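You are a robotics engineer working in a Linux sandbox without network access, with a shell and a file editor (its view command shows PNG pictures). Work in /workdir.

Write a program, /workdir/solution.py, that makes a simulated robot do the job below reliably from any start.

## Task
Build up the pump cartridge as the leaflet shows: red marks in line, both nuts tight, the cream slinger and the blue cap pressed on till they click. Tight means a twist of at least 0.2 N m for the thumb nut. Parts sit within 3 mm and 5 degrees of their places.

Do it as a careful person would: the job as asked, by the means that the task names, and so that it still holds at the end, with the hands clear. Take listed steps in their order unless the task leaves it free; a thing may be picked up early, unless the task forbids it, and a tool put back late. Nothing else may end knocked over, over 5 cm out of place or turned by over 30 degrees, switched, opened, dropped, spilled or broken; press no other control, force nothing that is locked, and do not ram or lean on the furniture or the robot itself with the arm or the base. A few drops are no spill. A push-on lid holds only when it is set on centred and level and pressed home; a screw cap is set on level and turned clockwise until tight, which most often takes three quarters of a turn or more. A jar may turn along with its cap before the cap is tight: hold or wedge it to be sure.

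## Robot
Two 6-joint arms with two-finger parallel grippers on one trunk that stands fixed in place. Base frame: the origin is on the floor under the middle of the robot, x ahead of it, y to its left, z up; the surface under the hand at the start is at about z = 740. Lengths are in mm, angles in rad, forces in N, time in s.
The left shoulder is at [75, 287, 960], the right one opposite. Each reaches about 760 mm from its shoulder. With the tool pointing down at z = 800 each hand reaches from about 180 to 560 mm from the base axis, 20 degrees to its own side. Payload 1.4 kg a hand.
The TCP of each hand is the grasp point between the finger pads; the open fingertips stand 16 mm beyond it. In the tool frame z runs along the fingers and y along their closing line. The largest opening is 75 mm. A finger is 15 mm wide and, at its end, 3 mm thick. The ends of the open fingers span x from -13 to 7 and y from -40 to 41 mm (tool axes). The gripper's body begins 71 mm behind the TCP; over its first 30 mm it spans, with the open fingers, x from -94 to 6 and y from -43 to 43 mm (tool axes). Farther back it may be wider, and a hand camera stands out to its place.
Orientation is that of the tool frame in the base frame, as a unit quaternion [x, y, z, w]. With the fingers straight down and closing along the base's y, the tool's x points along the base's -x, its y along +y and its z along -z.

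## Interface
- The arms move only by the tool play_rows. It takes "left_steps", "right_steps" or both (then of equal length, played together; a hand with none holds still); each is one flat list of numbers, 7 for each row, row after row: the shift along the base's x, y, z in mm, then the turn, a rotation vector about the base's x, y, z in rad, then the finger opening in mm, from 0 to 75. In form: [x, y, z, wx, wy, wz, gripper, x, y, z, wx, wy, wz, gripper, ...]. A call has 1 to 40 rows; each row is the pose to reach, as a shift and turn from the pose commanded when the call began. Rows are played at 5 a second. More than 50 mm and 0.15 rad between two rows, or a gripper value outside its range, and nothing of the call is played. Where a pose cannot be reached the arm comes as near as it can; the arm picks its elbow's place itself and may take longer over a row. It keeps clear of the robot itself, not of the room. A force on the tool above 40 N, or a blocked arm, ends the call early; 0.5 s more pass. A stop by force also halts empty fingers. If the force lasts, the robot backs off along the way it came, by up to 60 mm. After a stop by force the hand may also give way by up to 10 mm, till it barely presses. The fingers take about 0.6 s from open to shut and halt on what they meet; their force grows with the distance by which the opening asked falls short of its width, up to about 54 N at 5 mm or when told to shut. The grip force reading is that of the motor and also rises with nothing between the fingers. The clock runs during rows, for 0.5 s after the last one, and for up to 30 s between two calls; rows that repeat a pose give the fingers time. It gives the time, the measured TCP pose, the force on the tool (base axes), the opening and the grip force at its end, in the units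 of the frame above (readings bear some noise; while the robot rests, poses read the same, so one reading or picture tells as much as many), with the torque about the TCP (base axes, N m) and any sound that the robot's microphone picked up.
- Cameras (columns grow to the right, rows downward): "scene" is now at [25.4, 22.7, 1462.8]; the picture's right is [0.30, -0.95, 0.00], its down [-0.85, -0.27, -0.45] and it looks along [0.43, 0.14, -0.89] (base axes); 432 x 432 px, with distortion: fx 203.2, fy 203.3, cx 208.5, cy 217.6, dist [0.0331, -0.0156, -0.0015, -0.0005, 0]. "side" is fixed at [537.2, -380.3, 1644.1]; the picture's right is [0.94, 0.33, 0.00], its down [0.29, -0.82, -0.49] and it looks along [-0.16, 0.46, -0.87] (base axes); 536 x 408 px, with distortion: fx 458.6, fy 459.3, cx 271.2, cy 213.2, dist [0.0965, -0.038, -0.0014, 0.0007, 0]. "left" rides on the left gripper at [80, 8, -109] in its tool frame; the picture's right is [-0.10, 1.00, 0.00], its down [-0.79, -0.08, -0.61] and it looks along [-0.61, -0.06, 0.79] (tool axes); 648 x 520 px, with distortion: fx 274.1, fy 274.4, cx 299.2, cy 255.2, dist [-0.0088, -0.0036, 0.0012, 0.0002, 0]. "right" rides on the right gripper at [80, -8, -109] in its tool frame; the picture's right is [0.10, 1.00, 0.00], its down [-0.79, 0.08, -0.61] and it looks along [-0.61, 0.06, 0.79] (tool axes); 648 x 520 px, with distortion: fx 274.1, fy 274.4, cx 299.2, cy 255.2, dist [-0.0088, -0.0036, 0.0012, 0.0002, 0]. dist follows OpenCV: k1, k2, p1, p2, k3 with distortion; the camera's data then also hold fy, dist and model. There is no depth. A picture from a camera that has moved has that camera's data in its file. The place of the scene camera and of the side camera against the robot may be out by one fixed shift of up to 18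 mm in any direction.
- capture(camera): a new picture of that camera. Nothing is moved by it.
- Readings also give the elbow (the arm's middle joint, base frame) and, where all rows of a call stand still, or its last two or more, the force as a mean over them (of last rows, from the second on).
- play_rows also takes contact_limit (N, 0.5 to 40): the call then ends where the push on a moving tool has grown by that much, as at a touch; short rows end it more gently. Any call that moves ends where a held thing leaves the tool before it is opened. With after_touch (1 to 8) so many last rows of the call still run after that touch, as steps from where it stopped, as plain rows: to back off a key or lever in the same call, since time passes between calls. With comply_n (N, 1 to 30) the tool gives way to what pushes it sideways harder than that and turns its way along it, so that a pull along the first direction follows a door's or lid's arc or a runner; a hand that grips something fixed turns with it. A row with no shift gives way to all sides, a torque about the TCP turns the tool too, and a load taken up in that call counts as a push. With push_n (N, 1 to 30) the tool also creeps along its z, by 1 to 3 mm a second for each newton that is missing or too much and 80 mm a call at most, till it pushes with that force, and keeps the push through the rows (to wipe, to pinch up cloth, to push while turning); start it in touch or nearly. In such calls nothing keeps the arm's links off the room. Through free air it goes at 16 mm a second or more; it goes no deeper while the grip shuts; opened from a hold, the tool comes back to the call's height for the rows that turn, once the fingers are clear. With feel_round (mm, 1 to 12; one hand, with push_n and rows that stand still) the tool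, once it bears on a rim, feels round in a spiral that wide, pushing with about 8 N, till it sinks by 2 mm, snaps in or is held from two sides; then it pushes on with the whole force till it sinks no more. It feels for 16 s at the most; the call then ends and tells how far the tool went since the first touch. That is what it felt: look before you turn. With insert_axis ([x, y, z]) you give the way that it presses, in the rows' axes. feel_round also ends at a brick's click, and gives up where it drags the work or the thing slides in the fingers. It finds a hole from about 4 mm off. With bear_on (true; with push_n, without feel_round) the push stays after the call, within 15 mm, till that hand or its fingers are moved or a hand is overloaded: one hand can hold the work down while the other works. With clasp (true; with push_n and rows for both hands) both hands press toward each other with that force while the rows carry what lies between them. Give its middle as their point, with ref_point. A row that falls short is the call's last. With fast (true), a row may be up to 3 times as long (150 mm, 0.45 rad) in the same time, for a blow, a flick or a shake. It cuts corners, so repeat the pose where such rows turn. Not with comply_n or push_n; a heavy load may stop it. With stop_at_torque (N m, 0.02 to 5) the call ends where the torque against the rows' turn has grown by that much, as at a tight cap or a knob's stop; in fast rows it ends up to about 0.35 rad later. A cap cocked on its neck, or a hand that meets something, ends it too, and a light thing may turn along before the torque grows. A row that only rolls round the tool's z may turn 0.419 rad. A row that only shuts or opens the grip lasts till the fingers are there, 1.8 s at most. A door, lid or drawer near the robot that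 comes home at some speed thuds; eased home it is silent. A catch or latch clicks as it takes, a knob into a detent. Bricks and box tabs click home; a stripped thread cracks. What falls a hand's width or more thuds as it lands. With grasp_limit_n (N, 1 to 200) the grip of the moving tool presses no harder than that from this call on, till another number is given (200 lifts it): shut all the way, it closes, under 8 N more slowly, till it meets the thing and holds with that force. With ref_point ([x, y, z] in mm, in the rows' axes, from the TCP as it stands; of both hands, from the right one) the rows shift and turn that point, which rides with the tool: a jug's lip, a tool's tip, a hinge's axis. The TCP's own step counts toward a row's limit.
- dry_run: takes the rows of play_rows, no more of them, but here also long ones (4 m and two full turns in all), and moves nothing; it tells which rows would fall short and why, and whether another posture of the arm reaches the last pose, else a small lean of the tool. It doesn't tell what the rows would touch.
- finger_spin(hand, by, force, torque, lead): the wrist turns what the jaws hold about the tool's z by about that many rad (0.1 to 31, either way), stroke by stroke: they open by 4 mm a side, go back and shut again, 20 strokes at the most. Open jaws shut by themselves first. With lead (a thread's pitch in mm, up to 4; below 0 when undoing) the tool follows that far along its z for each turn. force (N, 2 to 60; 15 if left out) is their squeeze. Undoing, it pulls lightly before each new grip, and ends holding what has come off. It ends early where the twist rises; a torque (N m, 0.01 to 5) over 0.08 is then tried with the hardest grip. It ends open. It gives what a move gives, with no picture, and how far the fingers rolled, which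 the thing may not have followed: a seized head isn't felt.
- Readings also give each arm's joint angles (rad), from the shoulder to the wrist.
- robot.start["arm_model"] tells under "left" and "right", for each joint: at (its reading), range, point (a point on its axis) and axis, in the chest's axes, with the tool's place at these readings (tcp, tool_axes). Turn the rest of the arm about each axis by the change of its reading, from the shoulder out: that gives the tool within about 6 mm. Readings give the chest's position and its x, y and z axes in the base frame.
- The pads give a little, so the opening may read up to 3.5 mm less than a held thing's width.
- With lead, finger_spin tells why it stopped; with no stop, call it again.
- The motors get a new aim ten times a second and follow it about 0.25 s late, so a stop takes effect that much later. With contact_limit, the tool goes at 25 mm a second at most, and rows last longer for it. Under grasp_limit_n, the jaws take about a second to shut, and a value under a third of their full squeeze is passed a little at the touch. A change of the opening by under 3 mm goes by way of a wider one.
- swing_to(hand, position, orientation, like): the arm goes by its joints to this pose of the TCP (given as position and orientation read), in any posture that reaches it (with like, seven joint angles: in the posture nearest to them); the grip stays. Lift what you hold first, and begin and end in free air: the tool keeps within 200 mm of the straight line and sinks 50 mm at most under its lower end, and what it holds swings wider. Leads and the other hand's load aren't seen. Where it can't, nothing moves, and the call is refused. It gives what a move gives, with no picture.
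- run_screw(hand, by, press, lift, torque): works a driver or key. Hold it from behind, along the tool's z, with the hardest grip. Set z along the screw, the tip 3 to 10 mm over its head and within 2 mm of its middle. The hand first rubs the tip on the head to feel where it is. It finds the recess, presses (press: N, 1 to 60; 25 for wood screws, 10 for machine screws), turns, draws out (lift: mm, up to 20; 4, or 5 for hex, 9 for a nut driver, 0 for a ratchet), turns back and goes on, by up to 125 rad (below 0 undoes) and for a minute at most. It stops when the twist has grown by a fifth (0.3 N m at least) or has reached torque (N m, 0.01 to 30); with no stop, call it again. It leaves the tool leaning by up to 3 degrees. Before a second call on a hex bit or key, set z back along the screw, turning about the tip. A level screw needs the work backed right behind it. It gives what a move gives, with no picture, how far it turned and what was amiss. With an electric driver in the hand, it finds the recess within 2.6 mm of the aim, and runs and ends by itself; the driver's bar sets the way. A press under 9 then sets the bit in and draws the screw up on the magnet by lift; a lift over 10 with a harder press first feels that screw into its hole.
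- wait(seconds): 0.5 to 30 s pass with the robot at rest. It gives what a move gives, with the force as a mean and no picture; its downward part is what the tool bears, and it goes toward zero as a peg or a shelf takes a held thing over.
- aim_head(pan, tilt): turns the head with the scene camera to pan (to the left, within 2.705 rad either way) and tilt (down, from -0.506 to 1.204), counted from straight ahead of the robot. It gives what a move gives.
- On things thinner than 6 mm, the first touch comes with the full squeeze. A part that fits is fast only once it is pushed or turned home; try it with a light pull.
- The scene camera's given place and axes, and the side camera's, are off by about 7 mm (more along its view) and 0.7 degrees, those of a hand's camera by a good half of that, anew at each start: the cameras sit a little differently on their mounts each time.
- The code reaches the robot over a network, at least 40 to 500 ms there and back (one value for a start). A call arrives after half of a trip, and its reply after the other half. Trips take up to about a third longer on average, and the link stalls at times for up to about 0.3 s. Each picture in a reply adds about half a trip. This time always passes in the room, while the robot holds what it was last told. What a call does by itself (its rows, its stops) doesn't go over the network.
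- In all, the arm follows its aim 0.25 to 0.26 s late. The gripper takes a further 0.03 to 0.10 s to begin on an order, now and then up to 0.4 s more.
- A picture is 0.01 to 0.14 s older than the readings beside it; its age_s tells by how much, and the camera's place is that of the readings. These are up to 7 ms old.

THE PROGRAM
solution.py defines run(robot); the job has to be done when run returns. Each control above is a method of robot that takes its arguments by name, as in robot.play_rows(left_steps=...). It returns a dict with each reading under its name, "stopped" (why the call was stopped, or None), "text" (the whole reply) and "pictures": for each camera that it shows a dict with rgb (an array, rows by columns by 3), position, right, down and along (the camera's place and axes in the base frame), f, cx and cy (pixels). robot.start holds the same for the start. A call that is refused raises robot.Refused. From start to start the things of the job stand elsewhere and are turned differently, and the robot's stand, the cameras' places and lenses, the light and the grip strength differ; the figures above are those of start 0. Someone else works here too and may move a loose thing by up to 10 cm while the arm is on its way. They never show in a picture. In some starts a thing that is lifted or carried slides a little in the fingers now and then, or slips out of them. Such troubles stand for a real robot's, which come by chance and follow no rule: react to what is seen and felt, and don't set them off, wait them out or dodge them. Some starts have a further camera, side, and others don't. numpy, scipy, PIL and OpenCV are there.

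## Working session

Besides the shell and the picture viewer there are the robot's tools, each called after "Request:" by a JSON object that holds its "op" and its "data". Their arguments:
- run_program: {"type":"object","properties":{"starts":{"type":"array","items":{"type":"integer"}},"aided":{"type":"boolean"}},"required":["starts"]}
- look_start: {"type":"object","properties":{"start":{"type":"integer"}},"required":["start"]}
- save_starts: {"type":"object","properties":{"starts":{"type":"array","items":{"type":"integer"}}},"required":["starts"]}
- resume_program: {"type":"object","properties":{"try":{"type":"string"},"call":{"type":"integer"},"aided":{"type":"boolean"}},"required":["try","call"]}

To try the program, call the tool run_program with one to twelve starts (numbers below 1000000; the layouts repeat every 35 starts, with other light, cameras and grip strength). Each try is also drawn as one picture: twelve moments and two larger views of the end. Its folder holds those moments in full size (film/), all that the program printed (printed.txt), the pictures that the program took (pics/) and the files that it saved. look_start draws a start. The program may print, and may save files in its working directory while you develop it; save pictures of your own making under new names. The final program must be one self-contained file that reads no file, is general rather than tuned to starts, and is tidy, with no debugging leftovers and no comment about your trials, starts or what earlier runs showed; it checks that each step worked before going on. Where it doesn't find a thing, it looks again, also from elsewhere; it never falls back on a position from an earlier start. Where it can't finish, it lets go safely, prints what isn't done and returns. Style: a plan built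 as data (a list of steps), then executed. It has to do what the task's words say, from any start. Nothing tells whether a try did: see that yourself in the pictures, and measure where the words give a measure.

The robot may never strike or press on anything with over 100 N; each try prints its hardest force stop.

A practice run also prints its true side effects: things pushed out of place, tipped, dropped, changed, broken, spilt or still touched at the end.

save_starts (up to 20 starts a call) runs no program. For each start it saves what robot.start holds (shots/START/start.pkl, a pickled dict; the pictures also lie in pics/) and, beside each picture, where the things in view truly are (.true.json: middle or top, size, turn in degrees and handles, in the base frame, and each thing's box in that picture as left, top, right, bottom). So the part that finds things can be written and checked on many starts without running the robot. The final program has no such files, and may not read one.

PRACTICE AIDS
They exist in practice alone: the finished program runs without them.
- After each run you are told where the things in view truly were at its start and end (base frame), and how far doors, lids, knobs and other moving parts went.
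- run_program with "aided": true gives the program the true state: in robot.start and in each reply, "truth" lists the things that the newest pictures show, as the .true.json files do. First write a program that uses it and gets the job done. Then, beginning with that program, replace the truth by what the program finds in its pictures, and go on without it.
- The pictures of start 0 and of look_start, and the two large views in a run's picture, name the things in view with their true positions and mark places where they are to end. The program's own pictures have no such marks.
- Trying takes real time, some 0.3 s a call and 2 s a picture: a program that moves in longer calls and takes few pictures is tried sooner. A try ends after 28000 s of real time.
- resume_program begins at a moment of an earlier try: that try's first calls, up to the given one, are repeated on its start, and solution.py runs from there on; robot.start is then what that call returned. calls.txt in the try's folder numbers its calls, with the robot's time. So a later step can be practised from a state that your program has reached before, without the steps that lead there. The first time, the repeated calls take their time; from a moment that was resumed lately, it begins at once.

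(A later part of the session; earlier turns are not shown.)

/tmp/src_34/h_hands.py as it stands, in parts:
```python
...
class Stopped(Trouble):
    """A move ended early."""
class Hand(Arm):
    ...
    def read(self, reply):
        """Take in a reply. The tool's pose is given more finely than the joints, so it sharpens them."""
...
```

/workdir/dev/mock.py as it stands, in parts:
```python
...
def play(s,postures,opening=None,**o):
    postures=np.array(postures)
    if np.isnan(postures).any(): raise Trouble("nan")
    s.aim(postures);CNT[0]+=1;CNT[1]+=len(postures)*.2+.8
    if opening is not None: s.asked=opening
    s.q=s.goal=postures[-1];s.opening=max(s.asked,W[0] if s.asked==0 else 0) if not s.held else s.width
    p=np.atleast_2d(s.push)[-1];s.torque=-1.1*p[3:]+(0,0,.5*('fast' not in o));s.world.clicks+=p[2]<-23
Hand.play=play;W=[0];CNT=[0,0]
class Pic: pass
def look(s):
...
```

```bash
cd /workdir/dev; python - <<'E'
s=open('mock.py').read()
s=s.replace("s.world.clicks+=p[2]<-23\n","s.world.clicks+=p[2]<-23\n    if 'stop_at_torque' in o: s.q=s.goal=postures[3];raise Stopped('torque grew')\n")
open('mock.py','w').write(s)
E
(timeout 560 python mock.py 24 25 27 > /tmp/m1.txt 2>&1 &) ; timeout 560 python mock.py 29 30 32 > /tmp/m2.txt 2>&1; sleep 25; cat /tmp/m1.txt /tmp/m2.txt | cut -c1-600; cat ../solution.py
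```

```text
## 24 24 [369. 189. 795.] [369. 189. 795.] |1 l6 |2 l6 |3 l32 |4 l14 |5 l4 |6 l4 |7 l60 |8 l32 |9 l12 |10 l4 |11 r13 set_down l4 |12 l60 pass_on r60 |13 l18 |14 r18 |15 improvised r0 set_down LOSE r24 pass_on l24 |16 r15 pass_on l24 |17 l24 |18 l24 |19 r14 |20 l14 [ 422. 1471.] 204

## 25 25 [274. 170. 795.] [274. 170. 795.] |1 l6 |2 l6 |3 l32 |4 l8 |5 l4 |6 l4 |7 l60 |8 l32 |9 l12 |10 l4 |11 r4 |12 l60 |13 l18 |14 r18 |15 r24 |16 r24 pass_on l24 |17 l24 |18 l24 |19 r14 |20 l14 [ 379. 1309.] 78

## 29 29 [447.  36. 795.] slide_stand l6 [427.  46. 795.] |1 r6 |2 r6 |3 l32 |4 l14 |5 r4 |6 r4 |7 l60 |8 l60 |9 l12 |10 l4 |11 r4 |12 l60 |13 r18 |14 r18 |15 r24 |16 l24 |17 l24 |18 r24 |19 r14 |20 l14 [ 380. 1318.] 100

## 30 30 [491. 149. 795.] [491. 149. 795.] |1 l6 |2 r6 pass_on l6 |3 l60 |4 l14 |5 l4 |6 l4 |7 l60 |8 l60 |9 l12 |10 l4 |11 r13 set_down l4 |12 l60 |13 l18 |14 l18 |15 l24 |16 r24 |17 l24 |18 l24 |19 l14 |20 l14 [ 392. 1389.] 79

## 32 32 [427. 248. 795.] [427. 248. 795.] |1 l6 |2 l6 |3 l60 |4 l14 far |5 l4 |6 l4 |7 l60 |8 l60 |9 l12 |10 l4 |11 r4 set_down LOSE r4 |12 l60 |13 l18 |14 l18 |15 l24 |16 r24 pass_on l24 |17 r24 |18 far l24 |19 l14 |20 l14 [ 391. 1378.] 81
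import sys;sys.path.insert(0,'/workdir/dev')
import core
for f in ('harness','x1'): exec(compile(open(f'/workdir/dev/{f}.py').read(),f'/workdir/dev/{f}.py','exec'),core.__dict__)
run=core.run
```

```bash
cd /workdir; rm -rf /tmp/src_35; cp -r src /tmp/src_35; ls STOP; df -h /workdir | tail -1; du -sh runs; pkill -f mock.py
```

```text
/dev/vda        252G  9.6G   72G  12% /
7.5G	runs
ls: cannot access 'STOP': No such file or directory
```

Request:
{"op": "run_program", "data": {"starts": [269,270,272,274,275,277,278,249,260,276,279,246], "aided": true}}

```text
start 269: the program ran to its end; ended at 2007 s after 732 calls; force stops 1, the hardest at 40 N; side effects: none; picture: runs/035_start269/film.png
truly, at the start (base frame, mm): cartridge stand middle [369.0, 189.0, 794.0], turned -3.0 degrees; thick stator ring middle [536.0, 184.0, 751.0], turned 119.0 degrees; middle plate middle [435.0, 522.0, 760.0], turned -67.0 degrees; thin stator ring middle [324.0, 528.0, 763.0], turned -116.0 degrees; end cover middle [625.0, 503.0, 754.0], turned 145.0 degrees; tall rotor middle [594.0, 330.0, 764.0], turned -2.0 degrees; short rotor middle [256.0, 320.0, 762.0], turned 99.0 degrees; long vane middle [331.0, -90.0, 760.0], turned -90.0 degrees; short vane middle [263.0, -131.0, 748.0], turned -80.0 degrees; dowel pin middle [396.0, -90.0, 759.0], turned -90.0 degrees; clamp washer middle [396.0, -200.0, 764.0], turned -90.0 degrees; long vane middle [331.0, -145.0, 760.0], turned -90.0 degrees; short vane middle [615.0, -245.0, 748.0], turned -78.0 degrees; dowel pin middle [396.0, -145.0, 759.0], turned -90.0 degrees; clamp washer middle [396.0, -255.0, 764.0], turned -90.0 degrees; bearing bush middle [307.0, 55.0, 748.0], turned -123.0 degrees
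truly, at the end (base frame, mm): cartridge stand middle [369.0, 189.0, 794.0], turned -3.0 degrees; thick stator ring middle [368.0, 189.0, 785.0], turned -3.0 degrees; middle plate middle [370.0, 190.0, 801.0], turned -3.0 degrees; thin stator ring middle [370.0, 189.0, 814.0], turned -2.0 degrees; end cover middle [368.0, 189.0, 828.0], turned -2.0 degrees; tall rotor middle [369.0, 189.0, 789.0], turned -3.0 degrees; short rotor middle [369.0, 189.0, 828.0], turned -3.0 degrees; long vane middle [384.0, 188.0, 785.0], turned -3.0 degrees; clamp washer middle [409.0, 188.0, 836.0], turned -5.0 degrees; clamp washer middle [329.0, 192.0, 836.0], turned -43.0 degrees; bearing bush middle [369.0, 189.0, 833.0], turned 128.0 degrees; exhaust valve middle [370.0, 211.0, 835.0], turned -63.0 degrees; thumb nut middle [410.0, 187.0, 847.0], turned -158.0 degrees; thumb nut middle [329.0, 191.0, 847.0], turned 35.0 degrees; gas ballast cap middle [368.0, 168.0, 838.0], turned 168.0 degrees; oil slinger middle [369.0, 189.0, 848.0], turned 69.0 degrees

start 270: the program ran to its end; ended at 2059 s after 752 calls; force stops 0; side effects: none; picture: runs/035_start270/film.png
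truly, at the start (base frame, mm): cartridge stand middle [274.0, 170.0, 794.0], turned -6.0 degrees; thick stator ring middle [256.0, 300.0, 751.0], turned -12.0 degrees; middle plate middle [445.0, 618.0, 754.0], turned -109.0 degrees; thin stator ring middle [290.0, 570.0, 763.0], turned -97.0 degrees; end cover middle [490.0, 174.0, 746.0], turned 6.0 degrees; tall rotor middle [425.0, 85.0, 766.0], turned -174.0 degrees; short rotor middle [487.0, 424.0, 777.0], turned 23.0 degrees; long vane middle [281.0, -40.0, 760.0], turned -90.0 degrees; short vane middle [517.0, 104.0, 748.0], turned 136.0 degrees; dowel pin middle [346.0, -40.0, 759.0], turned -90.0 degrees; clamp washer middle [346.0, -150.0, 764.0], turned -90.0 degrees; long vane middle [281.0, -95.0, 760.0], turned -90.0 degrees; short vane middle [539.0, -152.0, 748.0], turned 116.0 degrees; dowel pin middle [346.0, -95.0, 759.0], turned -90.0 degrees; clamp washer middle [346.0, -205.0, 764.0], turned -90.0 degrees; bearing bush middle [389.0, 166.0, 748.0], turned -127.0 degrees
truly, at the end (base frame, mm): cartridge stand middle [274.0, 170.0, 794.0], turned -6.0 degrees; thick stator ring middle [274.0, 169.0, 785.0], turned -5.0 degrees; middle plate middle [274.0, 169.0, 801.0], turned 175.0 degrees; thin stator ring middle [274.0, 170.0, 814.0], turned -6.0 degrees; end cover middle [274.0, 170.0, 828.0], turned -6.0 degrees; tall rotor middle [273.0, 170.0, 789.0], turned 174.0 degrees; short rotor middle [273.0, 169.0, 828.0], turned -5.0 degrees; clamp washer middle [313.0, 165.0, 836.0], turned 67.0 degrees; bearing bush middle [273.0, 170.0, 833.0], turned 128.0 degrees; exhaust valve middle [275.0, 191.0, 835.0], turned 62.0 degrees; thumb nut middle [314.0, 165.0, 847.0], turned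 47.0 degrees; thumb nut middle [233.0, 174.0, 847.0], turned 25.0 degrees; gas ballast cap middle [271.0, 148.0, 838.0], turned 110.0 degrees; oil slinger middle [273.0, 169.0, 848.0], turned -93.0 degrees; castings board middle [375.0, 456.0, 747.0], turned -94.0 degrees; small parts board middle [386.0, -125.0, 751.0], turned -90.0 degrees

start 272: the program ran to its end; ended at 2470 s after 874 calls; force stops 0; side effects: vp plug on the floor; picture: runs/035_start272/film.png
truly, at the start (base frame, mm): cartridge stand middle [515.0, 203.0, 794.0], turned 107.0 degrees; thick stator ring middle [421.0, 558.0, 766.0], turned -36.0 degrees; middle plate middle [436.0, 702.0, 753.0], turned 4.0 degrees; thin stator ring middle [628.0, 650.0, 757.0], turned -17.0 degrees; end cover middle [467.0, 378.0, 755.0], turned 171.0 degrees; tall rotor middle [332.0, 320.0, 766.0], turned 137.0 degrees; short rotor middle [636.0, 561.0, 769.0], turned -32.0 degrees; long vane middle [381.0, 10.0, 760.0], turned -90.0 degrees; short vane middle [507.0, 88.0, 748.0], turned 158.0 degrees; dowel pin middle [446.0, 10.0, 759.0], turned -90.0 degrees; clamp washer middle [446.0, -100.0, 764.0], turned -90.0 degrees; long vane middle [381.0, -45.0, 760.0], turned -90.0 degrees; short vane middle [621.0, 142.0, 748.0], turned -31.0 degrees; dowel pin middle [446.0, -45.0, 759.0], turned -90.0 degrees; clamp washer middle [446.0, -155.0, 764.0], turned -90.0 degrees; bearing bush middle [308.0, 110.0, 748.0], turned 13.0 degrees
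truly, at the end (base frame, mm): cartridge stand middle [468.0, 196.0, 794.0], turned 113.0 degrees; thick stator ring middle [468.0, 197.0, 785.0], turned 113.0 degrees; middle plate middle [469.0, 196.0, 801.0], turned -67.0 degrees; thin stator ring middle [468.0, 197.0, 814.0], turned 114.0 degrees; end cover middle [468.0, 197.0, 828.0], turned 113.0 degrees; tall rotor middle [468.0, 196.0, 789.0], turned 115.0 degrees; short rotor middle [468.0, 197.0, 828.0], turned -65.0 degrees; long vane middle [462.0, 209.0, 785.0], turned -65.0 degrees; short vane middle [461.0, 212.0, 814.0], turned 115.0 degrees; clamp washer middle [452.0, 234.0, 836.0], turned -44.0 degrees; long vane middle [475.0, 181.0, 785.0], turned -65.0 degrees; short vane middle [474.0, 182.0, 814.0], turned 115.0 degrees; dowel pin middle [463.0, 164.0, 775.0], turned 115.0 degrees; clamp washer middle [485.0, 159.0, 836.0], turned -103.0 degrees; bearing bush middle [468.0, 197.0, 833.0], turned -169.0 degrees; exhaust valve middle [449.0, 189.0, 835.0], turned 72.0 degrees

start 274: the program ran to its end; ended at 1593 s after 621 calls; force stops 0; side effects: none; picture: runs/035_start274/film.png
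truly, at the start (base frame, mm): cartridge stand middle [447.0, 36.0, 794.0], turned -177.0 degrees; thick stator ring middle [387.0, 184.0, 751.0], turned -73.0 degrees; middle plate middle [523.0, 559.0, 753.0], turned 0.0 degrees; thin stator ring middle [375.0, 573.0, 757.0], turned -98.0 degrees; end cover middle [465.0, 337.0, 761.0], turned -91.0 degrees; tall rotor middle [667.0, 147.0, 766.0], turned 178.0 degrees; short rotor middle [679.0, 429.0, 762.0], turned -1.0 degrees; long vane middle [381.0, -90.0, 760.0], turned -90.0 degrees; short vane middle [322.0, 64.0, 748.0], turned 153.0 degrees; dowel pin middle [446.0, -90.0, 759.0], turned -90.0 degrees; clamp washer middle [446.0, -200.0, 764.0], turned -90.0 degrees; long vane middle [381.0, -145.0, 760.0], turned -90.0 degrees; short vane middle [292.0, -92.0, 748.0], turned -161.0 degrees; dowel pin middle [446.0, -145.0, 759.0], turned -90.0 degrees; clamp washer middle [446.0, -255.0, 764.0], turned -90.0 degrees; bearing bush middle [301.0, 182.0, 748.0], turned -112.0 degrees
truly, at the end (base frame, mm): cartridge stand middle [436.0, 35.0, 794.0], turned 176.0 degrees; thick stator ring middle [437.0, 36.0, 785.0], turned 176.0 degrees; middle plate middle [436.0, 35.0, 801.0], turned -4.0 degrees; thin stator ring middle [436.0, 35.0, 814.0], turned 176.0 degrees; end cover middle [436.0, 35.0, 828.0], turned 176.0 degrees; tall rotor middle [437.0, 35.0, 789.0], turned 176.0 degrees; short rotor middle [437.0, 35.0, 828.0], turned -3.0 degrees; short vane middle [453.0, 34.0, 814.0], turned 177.0 degrees; clamp washer middle [396.0, 39.0, 836.0], turned 55.0 degrees; clamp washer middle [477.0, 32.0, 836.0], turned -59.0 degrees; bearing bush middle [437.0, 35.0, 833.0], turned -42.0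 degrees; exhaust valve middle [435.0, 14.0, 835.0], turned -133.0 degrees; thumb nut middle [477.0, 32.0, 847.0], turned 27.0 degrees; thumb nut middle [396.0, 38.0, 847.0], turned -78.0 degrees; gas ballast cap middle [438.0, 57.0, 838.0], turned 156.0 degrees; oil slinger middle [437.0, 35.0, 848.0], turned 23.0 degrees

start 275: the program ran to its end; ended at 1681 s after 634 calls; force stops 0; side effects: none; picture: runs/035_start275/film.png
truly, at the start (base frame, mm): cartridge stand middle [491.0, 149.0, 794.0], turned -93.0 degrees; thick stator ring middle [335.0, 151.0, 751.0], turned 112.0 degrees; middle plate middle [434.0, 375.0, 760.0], turned -87.0 degrees; thin stator ring middle [279.0, 469.0, 761.0], turned -31.0 degrees; end cover middle [344.0, 300.0, 761.0], turned 107.0 degrees; tall rotor middle [524.0, 573.0, 766.0], turned -82.0 degrees; short rotor middle [615.0, 421.0, 762.0], turned -177.0 degrees; long vane middle [331.0, -90.0, 760.0], turned -90.0 degrees; short vane middle [669.0, -343.0, 748.0], turned -106.0 degrees; dowel pin middle [396.0, -90.0, 759.0], turned -90.0 degrees; clamp washer middle [396.0, -200.0, 764.0], turned -90.0 degrees; long vane middle [331.0, -145.0, 760.0], turned -90.0 degrees; short vane middle [267.0, -49.0, 748.0], turned 175.0 degrees; dowel pin middle [396.0, -145.0, 759.0], turned -90.0 degrees; clamp washer middle [396.0, -255.0, 764.0], turned -90.0 degrees; bearing bush middle [566.0, -13.0, 748.0], turned -88.0 degrees
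truly, at the end (base frame, mm): cartridge stand middle [491.0, 149.0, 794.0], turned -93.0 degrees; thick stator ring middle [491.0, 149.0, 785.0], turned -93.0 degrees; middle plate middle [490.0, 149.0, 801.0], turned -93.0 degrees; thin stator ring middle [490.0, 150.0, 814.0], turned -93.0 degrees; end cover middle [490.0, 150.0, 828.0], turned -92.0 degrees; tall rotor middle [490.0, 149.0, 789.0], turned -93.0 degrees; short rotor middle [490.0, 150.0, 828.0], turned 86.0 degrees; long vane middle [491.0, 165.0, 785.0], turned -93.0 degrees; short vane middle [491.0, 165.0, 814.0], turned -93.0 degrees; clamp washer middle [489.0, 108.0, 836.0], turned -75.0 degrees; long vane middle [490.0, 133.0, 785.0], turned -93.0 degrees; short vane middle [489.0, 134.0, 814.0], turned -93.0 degrees; clamp washer middle [492.0, 190.0, 836.0], turned -120.0 degrees; bearing bush middle [490.0, 149.0, 833.0], turned -93.0 degrees; exhaust valve middle [511.0, 148.0, 835.0], turned 101.0 degrees; thumb nut middle [489.0, 109.0, 847.0], turned -147.0 degrees

start 277: the program ran to its end; ended at 3161 s after 1063 calls; force stops 0; side effects: vp plug is still touched; picture: runs/035_start277/film.png
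truly, at the start (base frame, mm): cartridge stand middle [427.0, 248.0, 794.0], turned 104.0 degrees; thick stator ring middle [310.0, 450.0, 766.0], turned 156.0 degrees; middle plate middle [397.0, 624.0, 760.0], turned -147.0 degrees; thin stator ring middle [275.0, 573.0, 762.0], turned -96.0 degrees; end cover middle [522.0, 508.0, 761.0], turned 48.0 degrees; tall rotor middle [553.0, 321.0, 766.0], turned 79.0 degrees; short rotor middle [572.0, 614.0, 770.0], turned -75.0 degrees; long vane middle [354.0, 21.0, 760.0], turned -94.0 degrees; short vane middle [253.0, 233.0, 748.0], turned -32.0 degrees; dowel pin middle [418.0, 16.0, 759.0], turned -94.0 degrees; clamp washer middle [410.0, -94.0, 764.0], turned -94.0 degrees; long vane middle [350.0, -34.0, 760.0], turned -94.0 degrees; short vane middle [336.0, 89.0, 746.0], turned 108.0 degrees; dowel pin middle [414.0, -39.0, 759.0], turned -94.0 degrees; clamp washer middle [406.0, -148.0, 764.0], turned -94.0 degrees; bearing bush middle [644.0, -137.0, 748.0], turned -97.0 degrees
truly, at the end (base frame, mm): cartridge stand middle [427.0, 248.0, 794.0], turned 104.0 degrees; thick stator ring middle [427.0, 247.0, 785.0], turned 104.0 degrees; middle plate middle [428.0, 248.0, 801.0], turned 104.0 degrees; thin stator ring middle [427.0, 249.0, 814.0], turned 104.0 degrees; end cover middle [427.0, 248.0, 828.0], turned 104.0 degrees; tall rotor middle [427.0, 248.0, 789.0], turned 103.0 degrees; short rotor middle [427.0, 248.0, 828.0], turned -77.0 degrees; long vane middle [423.0, 263.0, 785.0], turned -76.0 degrees; short vane middle [430.0, 234.0, 814.0], turned 103.0 degrees; long vane middle [431.0, 231.0, 785.0], turned 103.0 degrees; bearing bush middle [427.0, 248.0, 833.0], turned -112.0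 degrees; exhaust valve middle [294.0, 128.0, 750.0], turned 144.0 degrees; thumb nut middle [437.0, 209.0, 847.0], turned 60.0 degrees; thumb nut middle [417.0, 287.0, 847.0], turned -125.0 degrees; gas ballast cap middle [317.0, 556.0, 789.0], turned 30.0 degrees; oil slinger middle [427.0, 248.0, 848.0], turned -136.0 degrees
ness.py", line 11, in f
    if time.time()-T0>LIMIT[0] or os.path.exists('/workdir/STOP'): raise TimeUp()
                                                                   ^^^^^^^^^^^^^^
core.TimeUp

start 278: the program ran to its end; ended at 1638 s after 649 calls; force stops 0; side effects: none; picture: runs/035_start278/film.png
truly, at the start (base frame, mm): cartridge stand middle [408.0, 150.0, 794.0], turned -145.0 degrees; thick stator ring middle [350.0, 463.0, 766.0], turned 158.0 degrees; middle plate middle [487.0, 590.0, 745.0], turned 159.0 degrees; thin stator ring middle [334.0, 577.0, 758.0], turned 159.0 degrees; end cover middle [549.0, 341.0, 761.0], turned 173.0 degrees; tall rotor middle [548.0, 191.0, 766.0], turned -141.0 degrees; short rotor middle [658.0, 488.0, 762.0], turned 65.0 degrees; long vane middle [386.0, -120.0, 760.0], turned -87.0 degrees; dowel pin middle [451.0, -116.0, 759.0], turned -87.0 degrees; clamp washer middle [456.0, -226.0, 764.0], turned -87.0 degrees; long vane middle [388.0, -174.0, 760.0], turned -87.0 degrees; short vane middle [370.0, -362.0, 748.0], turned 125.0 degrees; dowel pin middle [453.0, -171.0, 759.0], turned -87.0 degrees; clamp washer middle [458.0, -281.0, 764.0], turned -87.0 degrees; bearing bush middle [534.0, 9.0, 748.0], turned 36.0 degrees; exhaust valve middle [449.0, -25.0, 750.0], turned -110.0 degrees
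truly, at the end (base frame, mm): cartridge stand middle [408.0, 150.0, 794.0], turned -145.0 degrees; thick stator ring middle [408.0, 149.0, 785.0], turned -145.0 degrees; middle plate middle [408.0, 150.0, 801.0], turned -145.0 degrees; thin stator ring middle [408.0, 149.0, 814.0], turned -145.0 degrees; end cover middle [408.0, 150.0, 828.0], turned -145.0 degrees; tall rotor middle [408.0, 150.0, 789.0], turned -145.0 degrees; short rotor middle [408.0, 150.0, 828.0], turned 35.0 degrees; clamp washer middle [374.0, 126.0, 836.0], turned -169.0 degrees; short vane middle [395.0, 140.0, 814.0], turned -145.0 degrees; clamp washer middle [442.0, 173.0, 836.0], turned -16.0 degrees; bearing bush middle [408.0, 150.0, 833.0], turned -14.0 degrees; exhaust valve middle [420.0, 132.0, 835.0], turned -24.0 degrees; thumb nut middle [441.0, 173.0, 847.0], turned 122.0 degrees; thumb nut middle [374.0, 127.0, 847.0], turned 162.0 degrees; gas ballast cap middle [396.0, 167.0, 838.0], turned 142.0 degrees; oil slinger middle [408.0, 150.0, 848.0], turned 57.0 degrees

start 249: the program ran to its end; ended at 2104 s after 761 calls; force stops 0; side effects: none; picture: runs/035_start249/film.png
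truly, at the start (base frame, mm): cartridge stand middle [603.0, 111.0, 794.0], turned 69.0 degrees; thick stator ring middle [416.0, 378.0, 766.0], turned 92.0 degrees; middle plate middle [726.0, 581.0, 755.0], turned -179.0 degrees; thin stator ring middle [564.0, 603.0, 762.0], turned 93.0 degrees; end cover middle [426.0, 508.0, 761.0], turned -1.0 degrees; tall rotor middle [686.0, 378.0, 764.0], turned -146.0 degrees; short rotor middle [555.0, 478.0, 777.0], turned 108.0 degrees; long vane middle [431.0, -40.0, 760.0], turned -90.0 degrees; short vane middle [478.0, 195.0, 748.0], turned -126.0 degrees; dowel pin middle [496.0, -40.0, 759.0], turned -90.0 degrees; clamp washer middle [496.0, -150.0, 764.0], turned -90.0 degrees; long vane middle [431.0, -95.0, 760.0], turned -90.0 degrees; short vane middle [444.0, -339.0, 748.0], turned 79.0 degrees; dowel pin middle [496.0, -95.0, 759.0], turned -90.0 degrees; clamp washer middle [496.0, -205.0, 764.0], turned -90.0 degrees; bearing bush middle [675.0, 245.0, 748.0], turned -106.0 degrees
truly, at the end (base frame, mm): cartridge stand middle [454.0, 142.0, 794.0], turned 65.0 degrees; thick stator ring middle [455.0, 142.0, 785.0], turned 65.0 degrees; middle plate middle [455.0, 143.0, 801.0], turned -115.0 degrees; thin stator ring middle [455.0, 142.0, 814.0], turned 65.0 degrees; end cover middle [454.0, 143.0, 828.0], turned 65.0 degrees; tall rotor middle [454.0, 143.0, 789.0], turned 65.0 degrees; short rotor middle [454.0, 143.0, 828.0], turned 66.0 degrees; clamp washer middle [471.0, 179.0, 836.0], turned -77.0 degrees; clamp washer middle [437.0, 106.0, 836.0], turned -85.0 degrees; bearing bush middle [454.0, 143.0, 833.0], turned -72.0 degrees; exhaust valve middle [435.0, 152.0, 835.0], turned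 -86.0 degrees; thumb nut middle [472.0, 179.0, 847.0], turned 137.0 degrees; thumb nut middle [437.0, 106.0, 847.0], turned 6.0 degrees; gas ballast cap middle [474.0, 134.0, 838.0], turned -117.0 degrees; oil slinger middle [454.0, 143.0, 848.0], turned 90.0 degrees; small parts board middle [536.0, -125.0, 751.0], turned -90.0 degrees

start 260: the program ran to its end; ended at 2870 s after 1024 calls; force stops 0; side effects: none; picture: runs/035_start260/film.png
truly, at the start (base frame, mm): cartridge stand middle [611.0, 284.0, 794.0], turned 8.0 degrees; thick stator ring middle [411.0, 299.0, 751.0], turned 162.0 degrees; middle plate middle [672.0, 474.0, 757.0], turned 80.0 degrees; thin stator ring middle [424.0, 623.0, 763.0], turned 173.0 degrees; end cover middle [475.0, 176.0, 746.0], turned 93.0 degrees; tall rotor middle [566.0, 763.0, 766.0], turned 54.0 degrees; short rotor middle [473.0, 388.0, 769.0], turned -17.0 degrees; long vane middle [431.0, 60.0, 760.0], turned -90.0 degrees; short vane middle [566.0, 191.0, 748.0], turned -50.0 degrees; dowel pin middle [496.0, 60.0, 759.0], turned -90.0 degrees; clamp washer middle [496.0, -50.0, 764.0], turned -90.0 degrees; long vane middle [431.0, 5.0, 760.0], turned -90.0 degrees; short vane middle [356.0, 84.0, 748.0], turned -142.0 degrees; dowel pin middle [496.0, 5.0, 759.0], turned -90.0 degrees; clamp washer middle [496.0, -105.0, 764.0], turned -90.0 degrees; bearing bush middle [452.0, -191.0, 748.0], turned 41.0 degrees
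truly, at the end (base frame, mm): cartridge stand middle [498.0, 230.0, 794.0], turned -12.0 degrees; thick stator ring middle [499.0, 230.0, 785.0], turned -12.0 degrees; middle plate middle [499.0, 230.0, 801.0], turned -12.0 degrees; thin stator ring middle [499.0, 230.0, 814.0], turned -12.0 degrees; end cover middle [499.0, 230.0, 828.0], turned -12.0 degrees; tall rotor middle [498.0, 230.0, 789.0], turned -12.0 degrees; short rotor middle [498.0, 230.0, 828.0], turned 167.0 degrees; clamp washer middle [538.0, 222.0, 836.0], turned -69.0 degrees; bearing bush middle [498.0, 230.0, 833.0], turned 114.0 degrees; exhaust valve middle [503.0, 251.0, 835.0], turned 30.0 degrees; thumb nut middle [459.0, 239.0, 847.0], turned -132.0 degrees; thumb nut middle [538.0, 221.0, 847.0], turned -151.0 degrees; gas ballast cap middle [494.0, 209.0, 838.0], turned 149.0 degrees; oil slinger middle [498.0, 230.0, 848.0], turned -38.0 degrees; small parts board middle [536.0, -25.0, 751.0], turned -90.0 degrees; castings board middle [532.0, 530.0, 747.0], turned -100.0 degrees

start 276: the program ran to its end; ended at 2210 s after 788 calls; force stops 0; side effects: none; picture: runs/035_start276/film.png
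truly, at the start (base frame, mm): cartridge stand middle [606.0, 229.0, 794.0], turned -9.0 degrees; thick stator ring middle [483.0, 385.0, 766.0], turned -12.0 degrees; middle plate middle [659.0, 637.0, 745.0], turned -7.0 degrees; thin stator ring middle [490.0, 543.0, 763.0], turned -113.0 degrees; end cover middle [384.0, 238.0, 746.0], turned 143.0 degrees; tall rotor middle [695.0, 348.0, 764.0], turned -13.0 degrees; short rotor middle [350.0, 363.0, 762.0], turned 82.0 degrees; long vane middle [431.0, -40.0, 760.0], turned -90.0 degrees; short vane middle [455.0, 144.0, 748.0], turned -23.0 degrees; dowel pin middle [496.0, -40.0, 759.0], turned -90.0 degrees; clamp washer middle [496.0, -150.0, 764.0], turned -90.0 degrees; long vane middle [431.0, -95.0, 760.0], turned -90.0 degrees; short vane middle [548.0, 96.0, 748.0], turned -5.0 degrees; dowel pin middle [496.0, -95.0, 759.0], turned -90.0 degrees; clamp washer middle [496.0, -205.0, 764.0], turned -90.0 degrees; bearing bush middle [652.0, -319.0, 748.0], turned 126.0 degrees
truly, at the end (base frame, mm): cartridge stand middle [499.0, 261.0, 794.0], turned -8.0 degrees; thick stator ring middle [499.0, 261.0, 785.0], turned -8.0 degrees; middle plate middle [499.0, 262.0, 801.0], turned -8.0 degrees; thin stator ring middle [499.0, 261.0, 814.0], turned -8.0 degrees; end cover middle [499.0, 261.0, 828.0], turned -8.0 degrees; tall rotor middle [499.0, 261.0, 789.0], turned -8.0 degrees; short rotor middle [499.0, 261.0, 828.0], turned -9.0 degrees; long vane middle [483.0, 264.0, 785.0], turned -7.0 degrees; short vane middle [514.0, 259.0, 814.0], turned -7.0 degrees; clamp washer middle [538.0, 256.0, 836.0], turned -85.0 degrees; long vane middle [515.0, 259.0, 785.0], turned -7.0 degrees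; clamp washer middle [458.0, 267.0, 836.0], turned -17.0 degrees; bearing bush middle [499.0, 261.0, 833.0], turned 13.0 degrees; exhaust valve middle [502.0, 282.0, 835.0], turned 15.0 degrees; thumb nut middle [459.0, 267.0, 847.0], turned -83.0 degrees; thumb nut middle [539.0, 256.0, 847.0], turned 7.0 degrees

start 279: the program ran to its end; ended at 2198 s after 743 calls; force stops 0; side effects: none; picture: runs/035_start279/film.png
truly, at the start (base frame, mm): cartridge stand middle [524.0, 68.0, 794.0], turned 125.0 degrees; thick stator ring middle [343.0, 443.0, 766.0], turned 91.0 degrees; middle plate middle [344.0, 570.0, 745.0], turned -2.0 degrees; thin stator ring middle [629.0, 449.0, 748.0], turned 23.0 degrees; end cover middle [354.0, 202.0, 746.0], turned -134.0 degrees; tall rotor middle [592.0, 207.0, 766.0], turned 163.0 degrees; short rotor middle [479.0, 311.0, 777.0], turned -104.0 degrees; long vane middle [331.0, -90.0, 760.0], turned -90.0 degrees; short vane middle [252.0, -338.0, 748.0], turned 130.0 degrees; dowel pin middle [396.0, -90.0, 759.0], turned -90.0 degrees; clamp washer middle [396.0, -200.0, 764.0], turned -90.0 degrees; long vane middle [331.0, -145.0, 760.0], turned -90.0 degrees; dowel pin middle [396.0, -145.0, 759.0], turned -90.0 degrees; clamp washer middle [396.0, -255.0, 764.0], turned -90.0 degrees; bearing bush middle [260.0, -251.0, 748.0], turned -63.0 degrees; exhaust valve middle [280.0, 92.0, 750.0], turned 173.0 degrees
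truly, at the end (base frame, mm): cartridge stand middle [449.0, 94.0, 794.0], turned 128.0 degrees; thick stator ring middle [450.0, 94.0, 785.0], turned 129.0 degrees; middle plate middle [449.0, 94.0, 801.0], turned -52.0 degrees; thin stator ring middle [450.0, 94.0, 814.0], turned 128.0 degrees; end cover middle [449.0, 95.0, 828.0], turned 128.0 degrees; tall rotor middle [449.0, 94.0, 789.0], turned 128.0 degrees; short rotor middle [449.0, 94.0, 828.0], turned -52.0 degrees; short vane middle [439.0, 106.0, 814.0], turned -52.0 degrees; clamp washer middle [424.0, 125.0, 836.0], turned -70.0 degrees; long vane middle [440.0, 105.0, 785.0], turned -52.0 degrees; clamp washer middle [473.0, 62.0, 836.0], turned 52.0 degrees; bearing bush middle [449.0, 94.0, 833.0], turned -104.0 degrees; exhaust valve middle [431.0, 82.0, 835.0], turned 18.0 degrees; thumb nut middle [474.0, 62.0, 847.0], turned 89.0 degrees; thumb nut middle [424.0, 126.0, 847.0], turned -102.0 degrees; gas ballast cap middle [466.0, 108.0, 838.0], turned 152.0 degrees

start 246: the program ran to its end; ended at 1919 s after 684 calls; force stops 0; side effects: none; picture: runs/035_start246/film.png
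truly, at the start (base frame, mm): cartridge stand middle [566.0, 100.0, 794.0], turned -79.0 degrees; thick stator ring middle [415.0, 207.0, 751.0], turned -163.0 degrees; middle plate middle [506.0, 481.0, 760.0], turned 80.0 degrees; thin stator ring middle [557.0, 375.0, 763.0], turned 14.0 degrees; end cover middle [617.0, 547.0, 758.0], turned -122.0 degrees; tall rotor middle [545.0, 248.0, 766.0], turned 37.0 degrees; short rotor middle [663.0, 397.0, 762.0], turned -85.0 degrees; long vane middle [381.0, -90.0, 760.0], turned -90.0 degrees; short vane middle [598.0, -9.0, 748.0], turned 108.0 degrees; dowel pin middle [446.0, -90.0, 759.0], turned -90.0 degrees; clamp washer middle [446.0, -200.0, 764.0], turned -90.0 degrees; long vane middle [381.0, -145.0, 760.0], turned -90.0 degrees; short vane middle [449.0, 93.0, 748.0], turned 159.0 degrees; dowel pin middle [446.0, -145.0, 759.0], turned -90.0 degrees; clamp washer middle [446.0, -255.0, 764.0], turned -90.0 degrees; bearing bush middle [311.0, -194.0, 748.0], turned -18.0 degrees
truly, at the end (base frame, mm): cartridge stand middle [413.0, 91.0, 794.0], turned -45.0 degrees; thick stator ring middle [414.0, 90.0, 785.0], turned -45.0 degrees; middle plate middle [414.0, 90.0, 801.0], turned -45.0 degrees; thin stator ring middle [414.0, 91.0, 814.0], turned -45.0 degrees; end cover middle [413.0, 91.0, 828.0], turned -45.0 degrees; tall rotor middle [413.0, 91.0, 789.0], turned 135.0 degrees; short rotor middle [413.0, 91.0, 828.0], turned -46.0 degrees; long vane middle [424.0, 79.0, 785.0], turned -43.0 degrees; dowel pin middle [445.0, 83.0, 775.0], turned 150.0 degrees; clamp washer middle [385.0, 119.0, 836.0], turned -59.0 degrees; long vane middle [402.0, 102.0, 785.0], turned -44.0 degrees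; short vane middle [423.0, 81.0, 814.0], turned 134.0 degrees; dowel pin middle [405.0, 122.0, 775.0], turned -175.0 degrees; clamp washer middle [442.0, 61.0, 836.0], turned -51.0 degrees; bearing bush middle [413.0, 91.0, 833.0], turned 30.0 degrees; exhaust valve middle [429.0, 107.0, 835.0], turned -79.0 degrees
```

```bash
cd /workdir/dev; python sm.py '035*' | cut -c1-900
```

```text
## 035_start246: 51 sv; 491 TQ x3; 626 !snap x2; 684 end real 2926s cpu 203s; 
## 035_start249: 69 sv; 281 [5+] long vane does not go in; 311 !"left hand out of reach, approached as far as the arm can: row 9 (row 9: the arm would mee; 311 [6+] left arm fell short; 317 [6+] middle plate is not where it was; 564 TQ x3; 696 !snap x2; 751 !left hand out of reach, approached as far as the arm can: row 12 (row 12: the arm would me; 751 [20+] left arm fell short; 755 !left hand out of reach, approached as far as the arm can: row 5 (row 5: the arm would meet; 761 end real 3262s cpu 265s; 
## 035_start260: 51 sv; 246 [6+] fingers, 0.0 mm apart, missed middle plate; 381 [10+] short vane is not where it was; 403 [10+] left arm cannot go straight there; 405 [10+] no hand can get at it; 592 [10+]GAVE UP short vane ('no grip was found from which short vane can be fi; 693 [14+] thumb nut is not where it was; 707 [14+] fingers, 40.5 mm apart, missed thumb nut; 768 TQ x3; 954 !snap x2; 1024 end real 3707s cpu 406s; 
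## 035_start269: 87 sv; 345 !stopped in row 7 (left hand): the force on the tool passed its limit at 40 N (the readings; 345 [10+] stopped in row 7 (left hand): force on tool passed its limit at 40 N ; 434 [13+] right arm cannot go straight there; 507 TQ x4; 655 !snap x2; 689 [19+] red valve is not where it was; 732 end real 3124s cpu 237s; 
## 035_start270: 63 sv; 321 [11+] end cover is not where it was; 450 TQ x3; 614 [17+] slinger does not go in x2; 694 !snap x2; 752 end real 3248s cpu 226s; 
## 035_start272: 69 sv; 139 [1+] dowel pin does not go in; 337 SLIP; 480 [12+] left arm cannot go straight there; 579 TQ x3; 700 [16+] bearing bush does not go in; 738 !snap; 746 [18+] blue cap is not where it was; 766 !thud, thud; 767 [18+] fingers, 0.1 mm apart, missed blue cap; 814 [18+] no blue cap is to be seen; 846 [18+]GAVE UP blue cap ('no blue cap is to be seen'); 874 end real 3591s cpu 306s; 
## 035_start274: 45 sv; 434 TQ x3; 564 !snap x2; 621 end real 2596s cpu 192s; 
## 035_start275: 39 sv; 447 TQ x2; 567 !snap x2; 634 end real 2648s cpu 177s; 
## 035_start276: 58 sv; 361 [8+] short rotor is not where it was; 568 TQ x3; 721 !snap x2; 788 end real 3368s cpu 303s; 
## 035_start277: 81 sv; 342 [10+] short vane does not go in x2; 463 [13+] left arm cannot go straight there; 542 TQ x2; 675 !snap; 684 [18+] blue cap is not where it was; 842 [18+] no grip was found from which blue cap can be fitted x2; 1063 end real 4202s cpu 376s; 
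## 035_start278: 51 sv; 435 TQ x4; 591 !snap x2; 649 end real 2621s cpu 179s; 
## 035_start279: 51 sv; 458 [13+] right arm cannot go straight there; 544 TQ x3; 684 !snap x2; 743 end real 3320s cpu 242s; 
```

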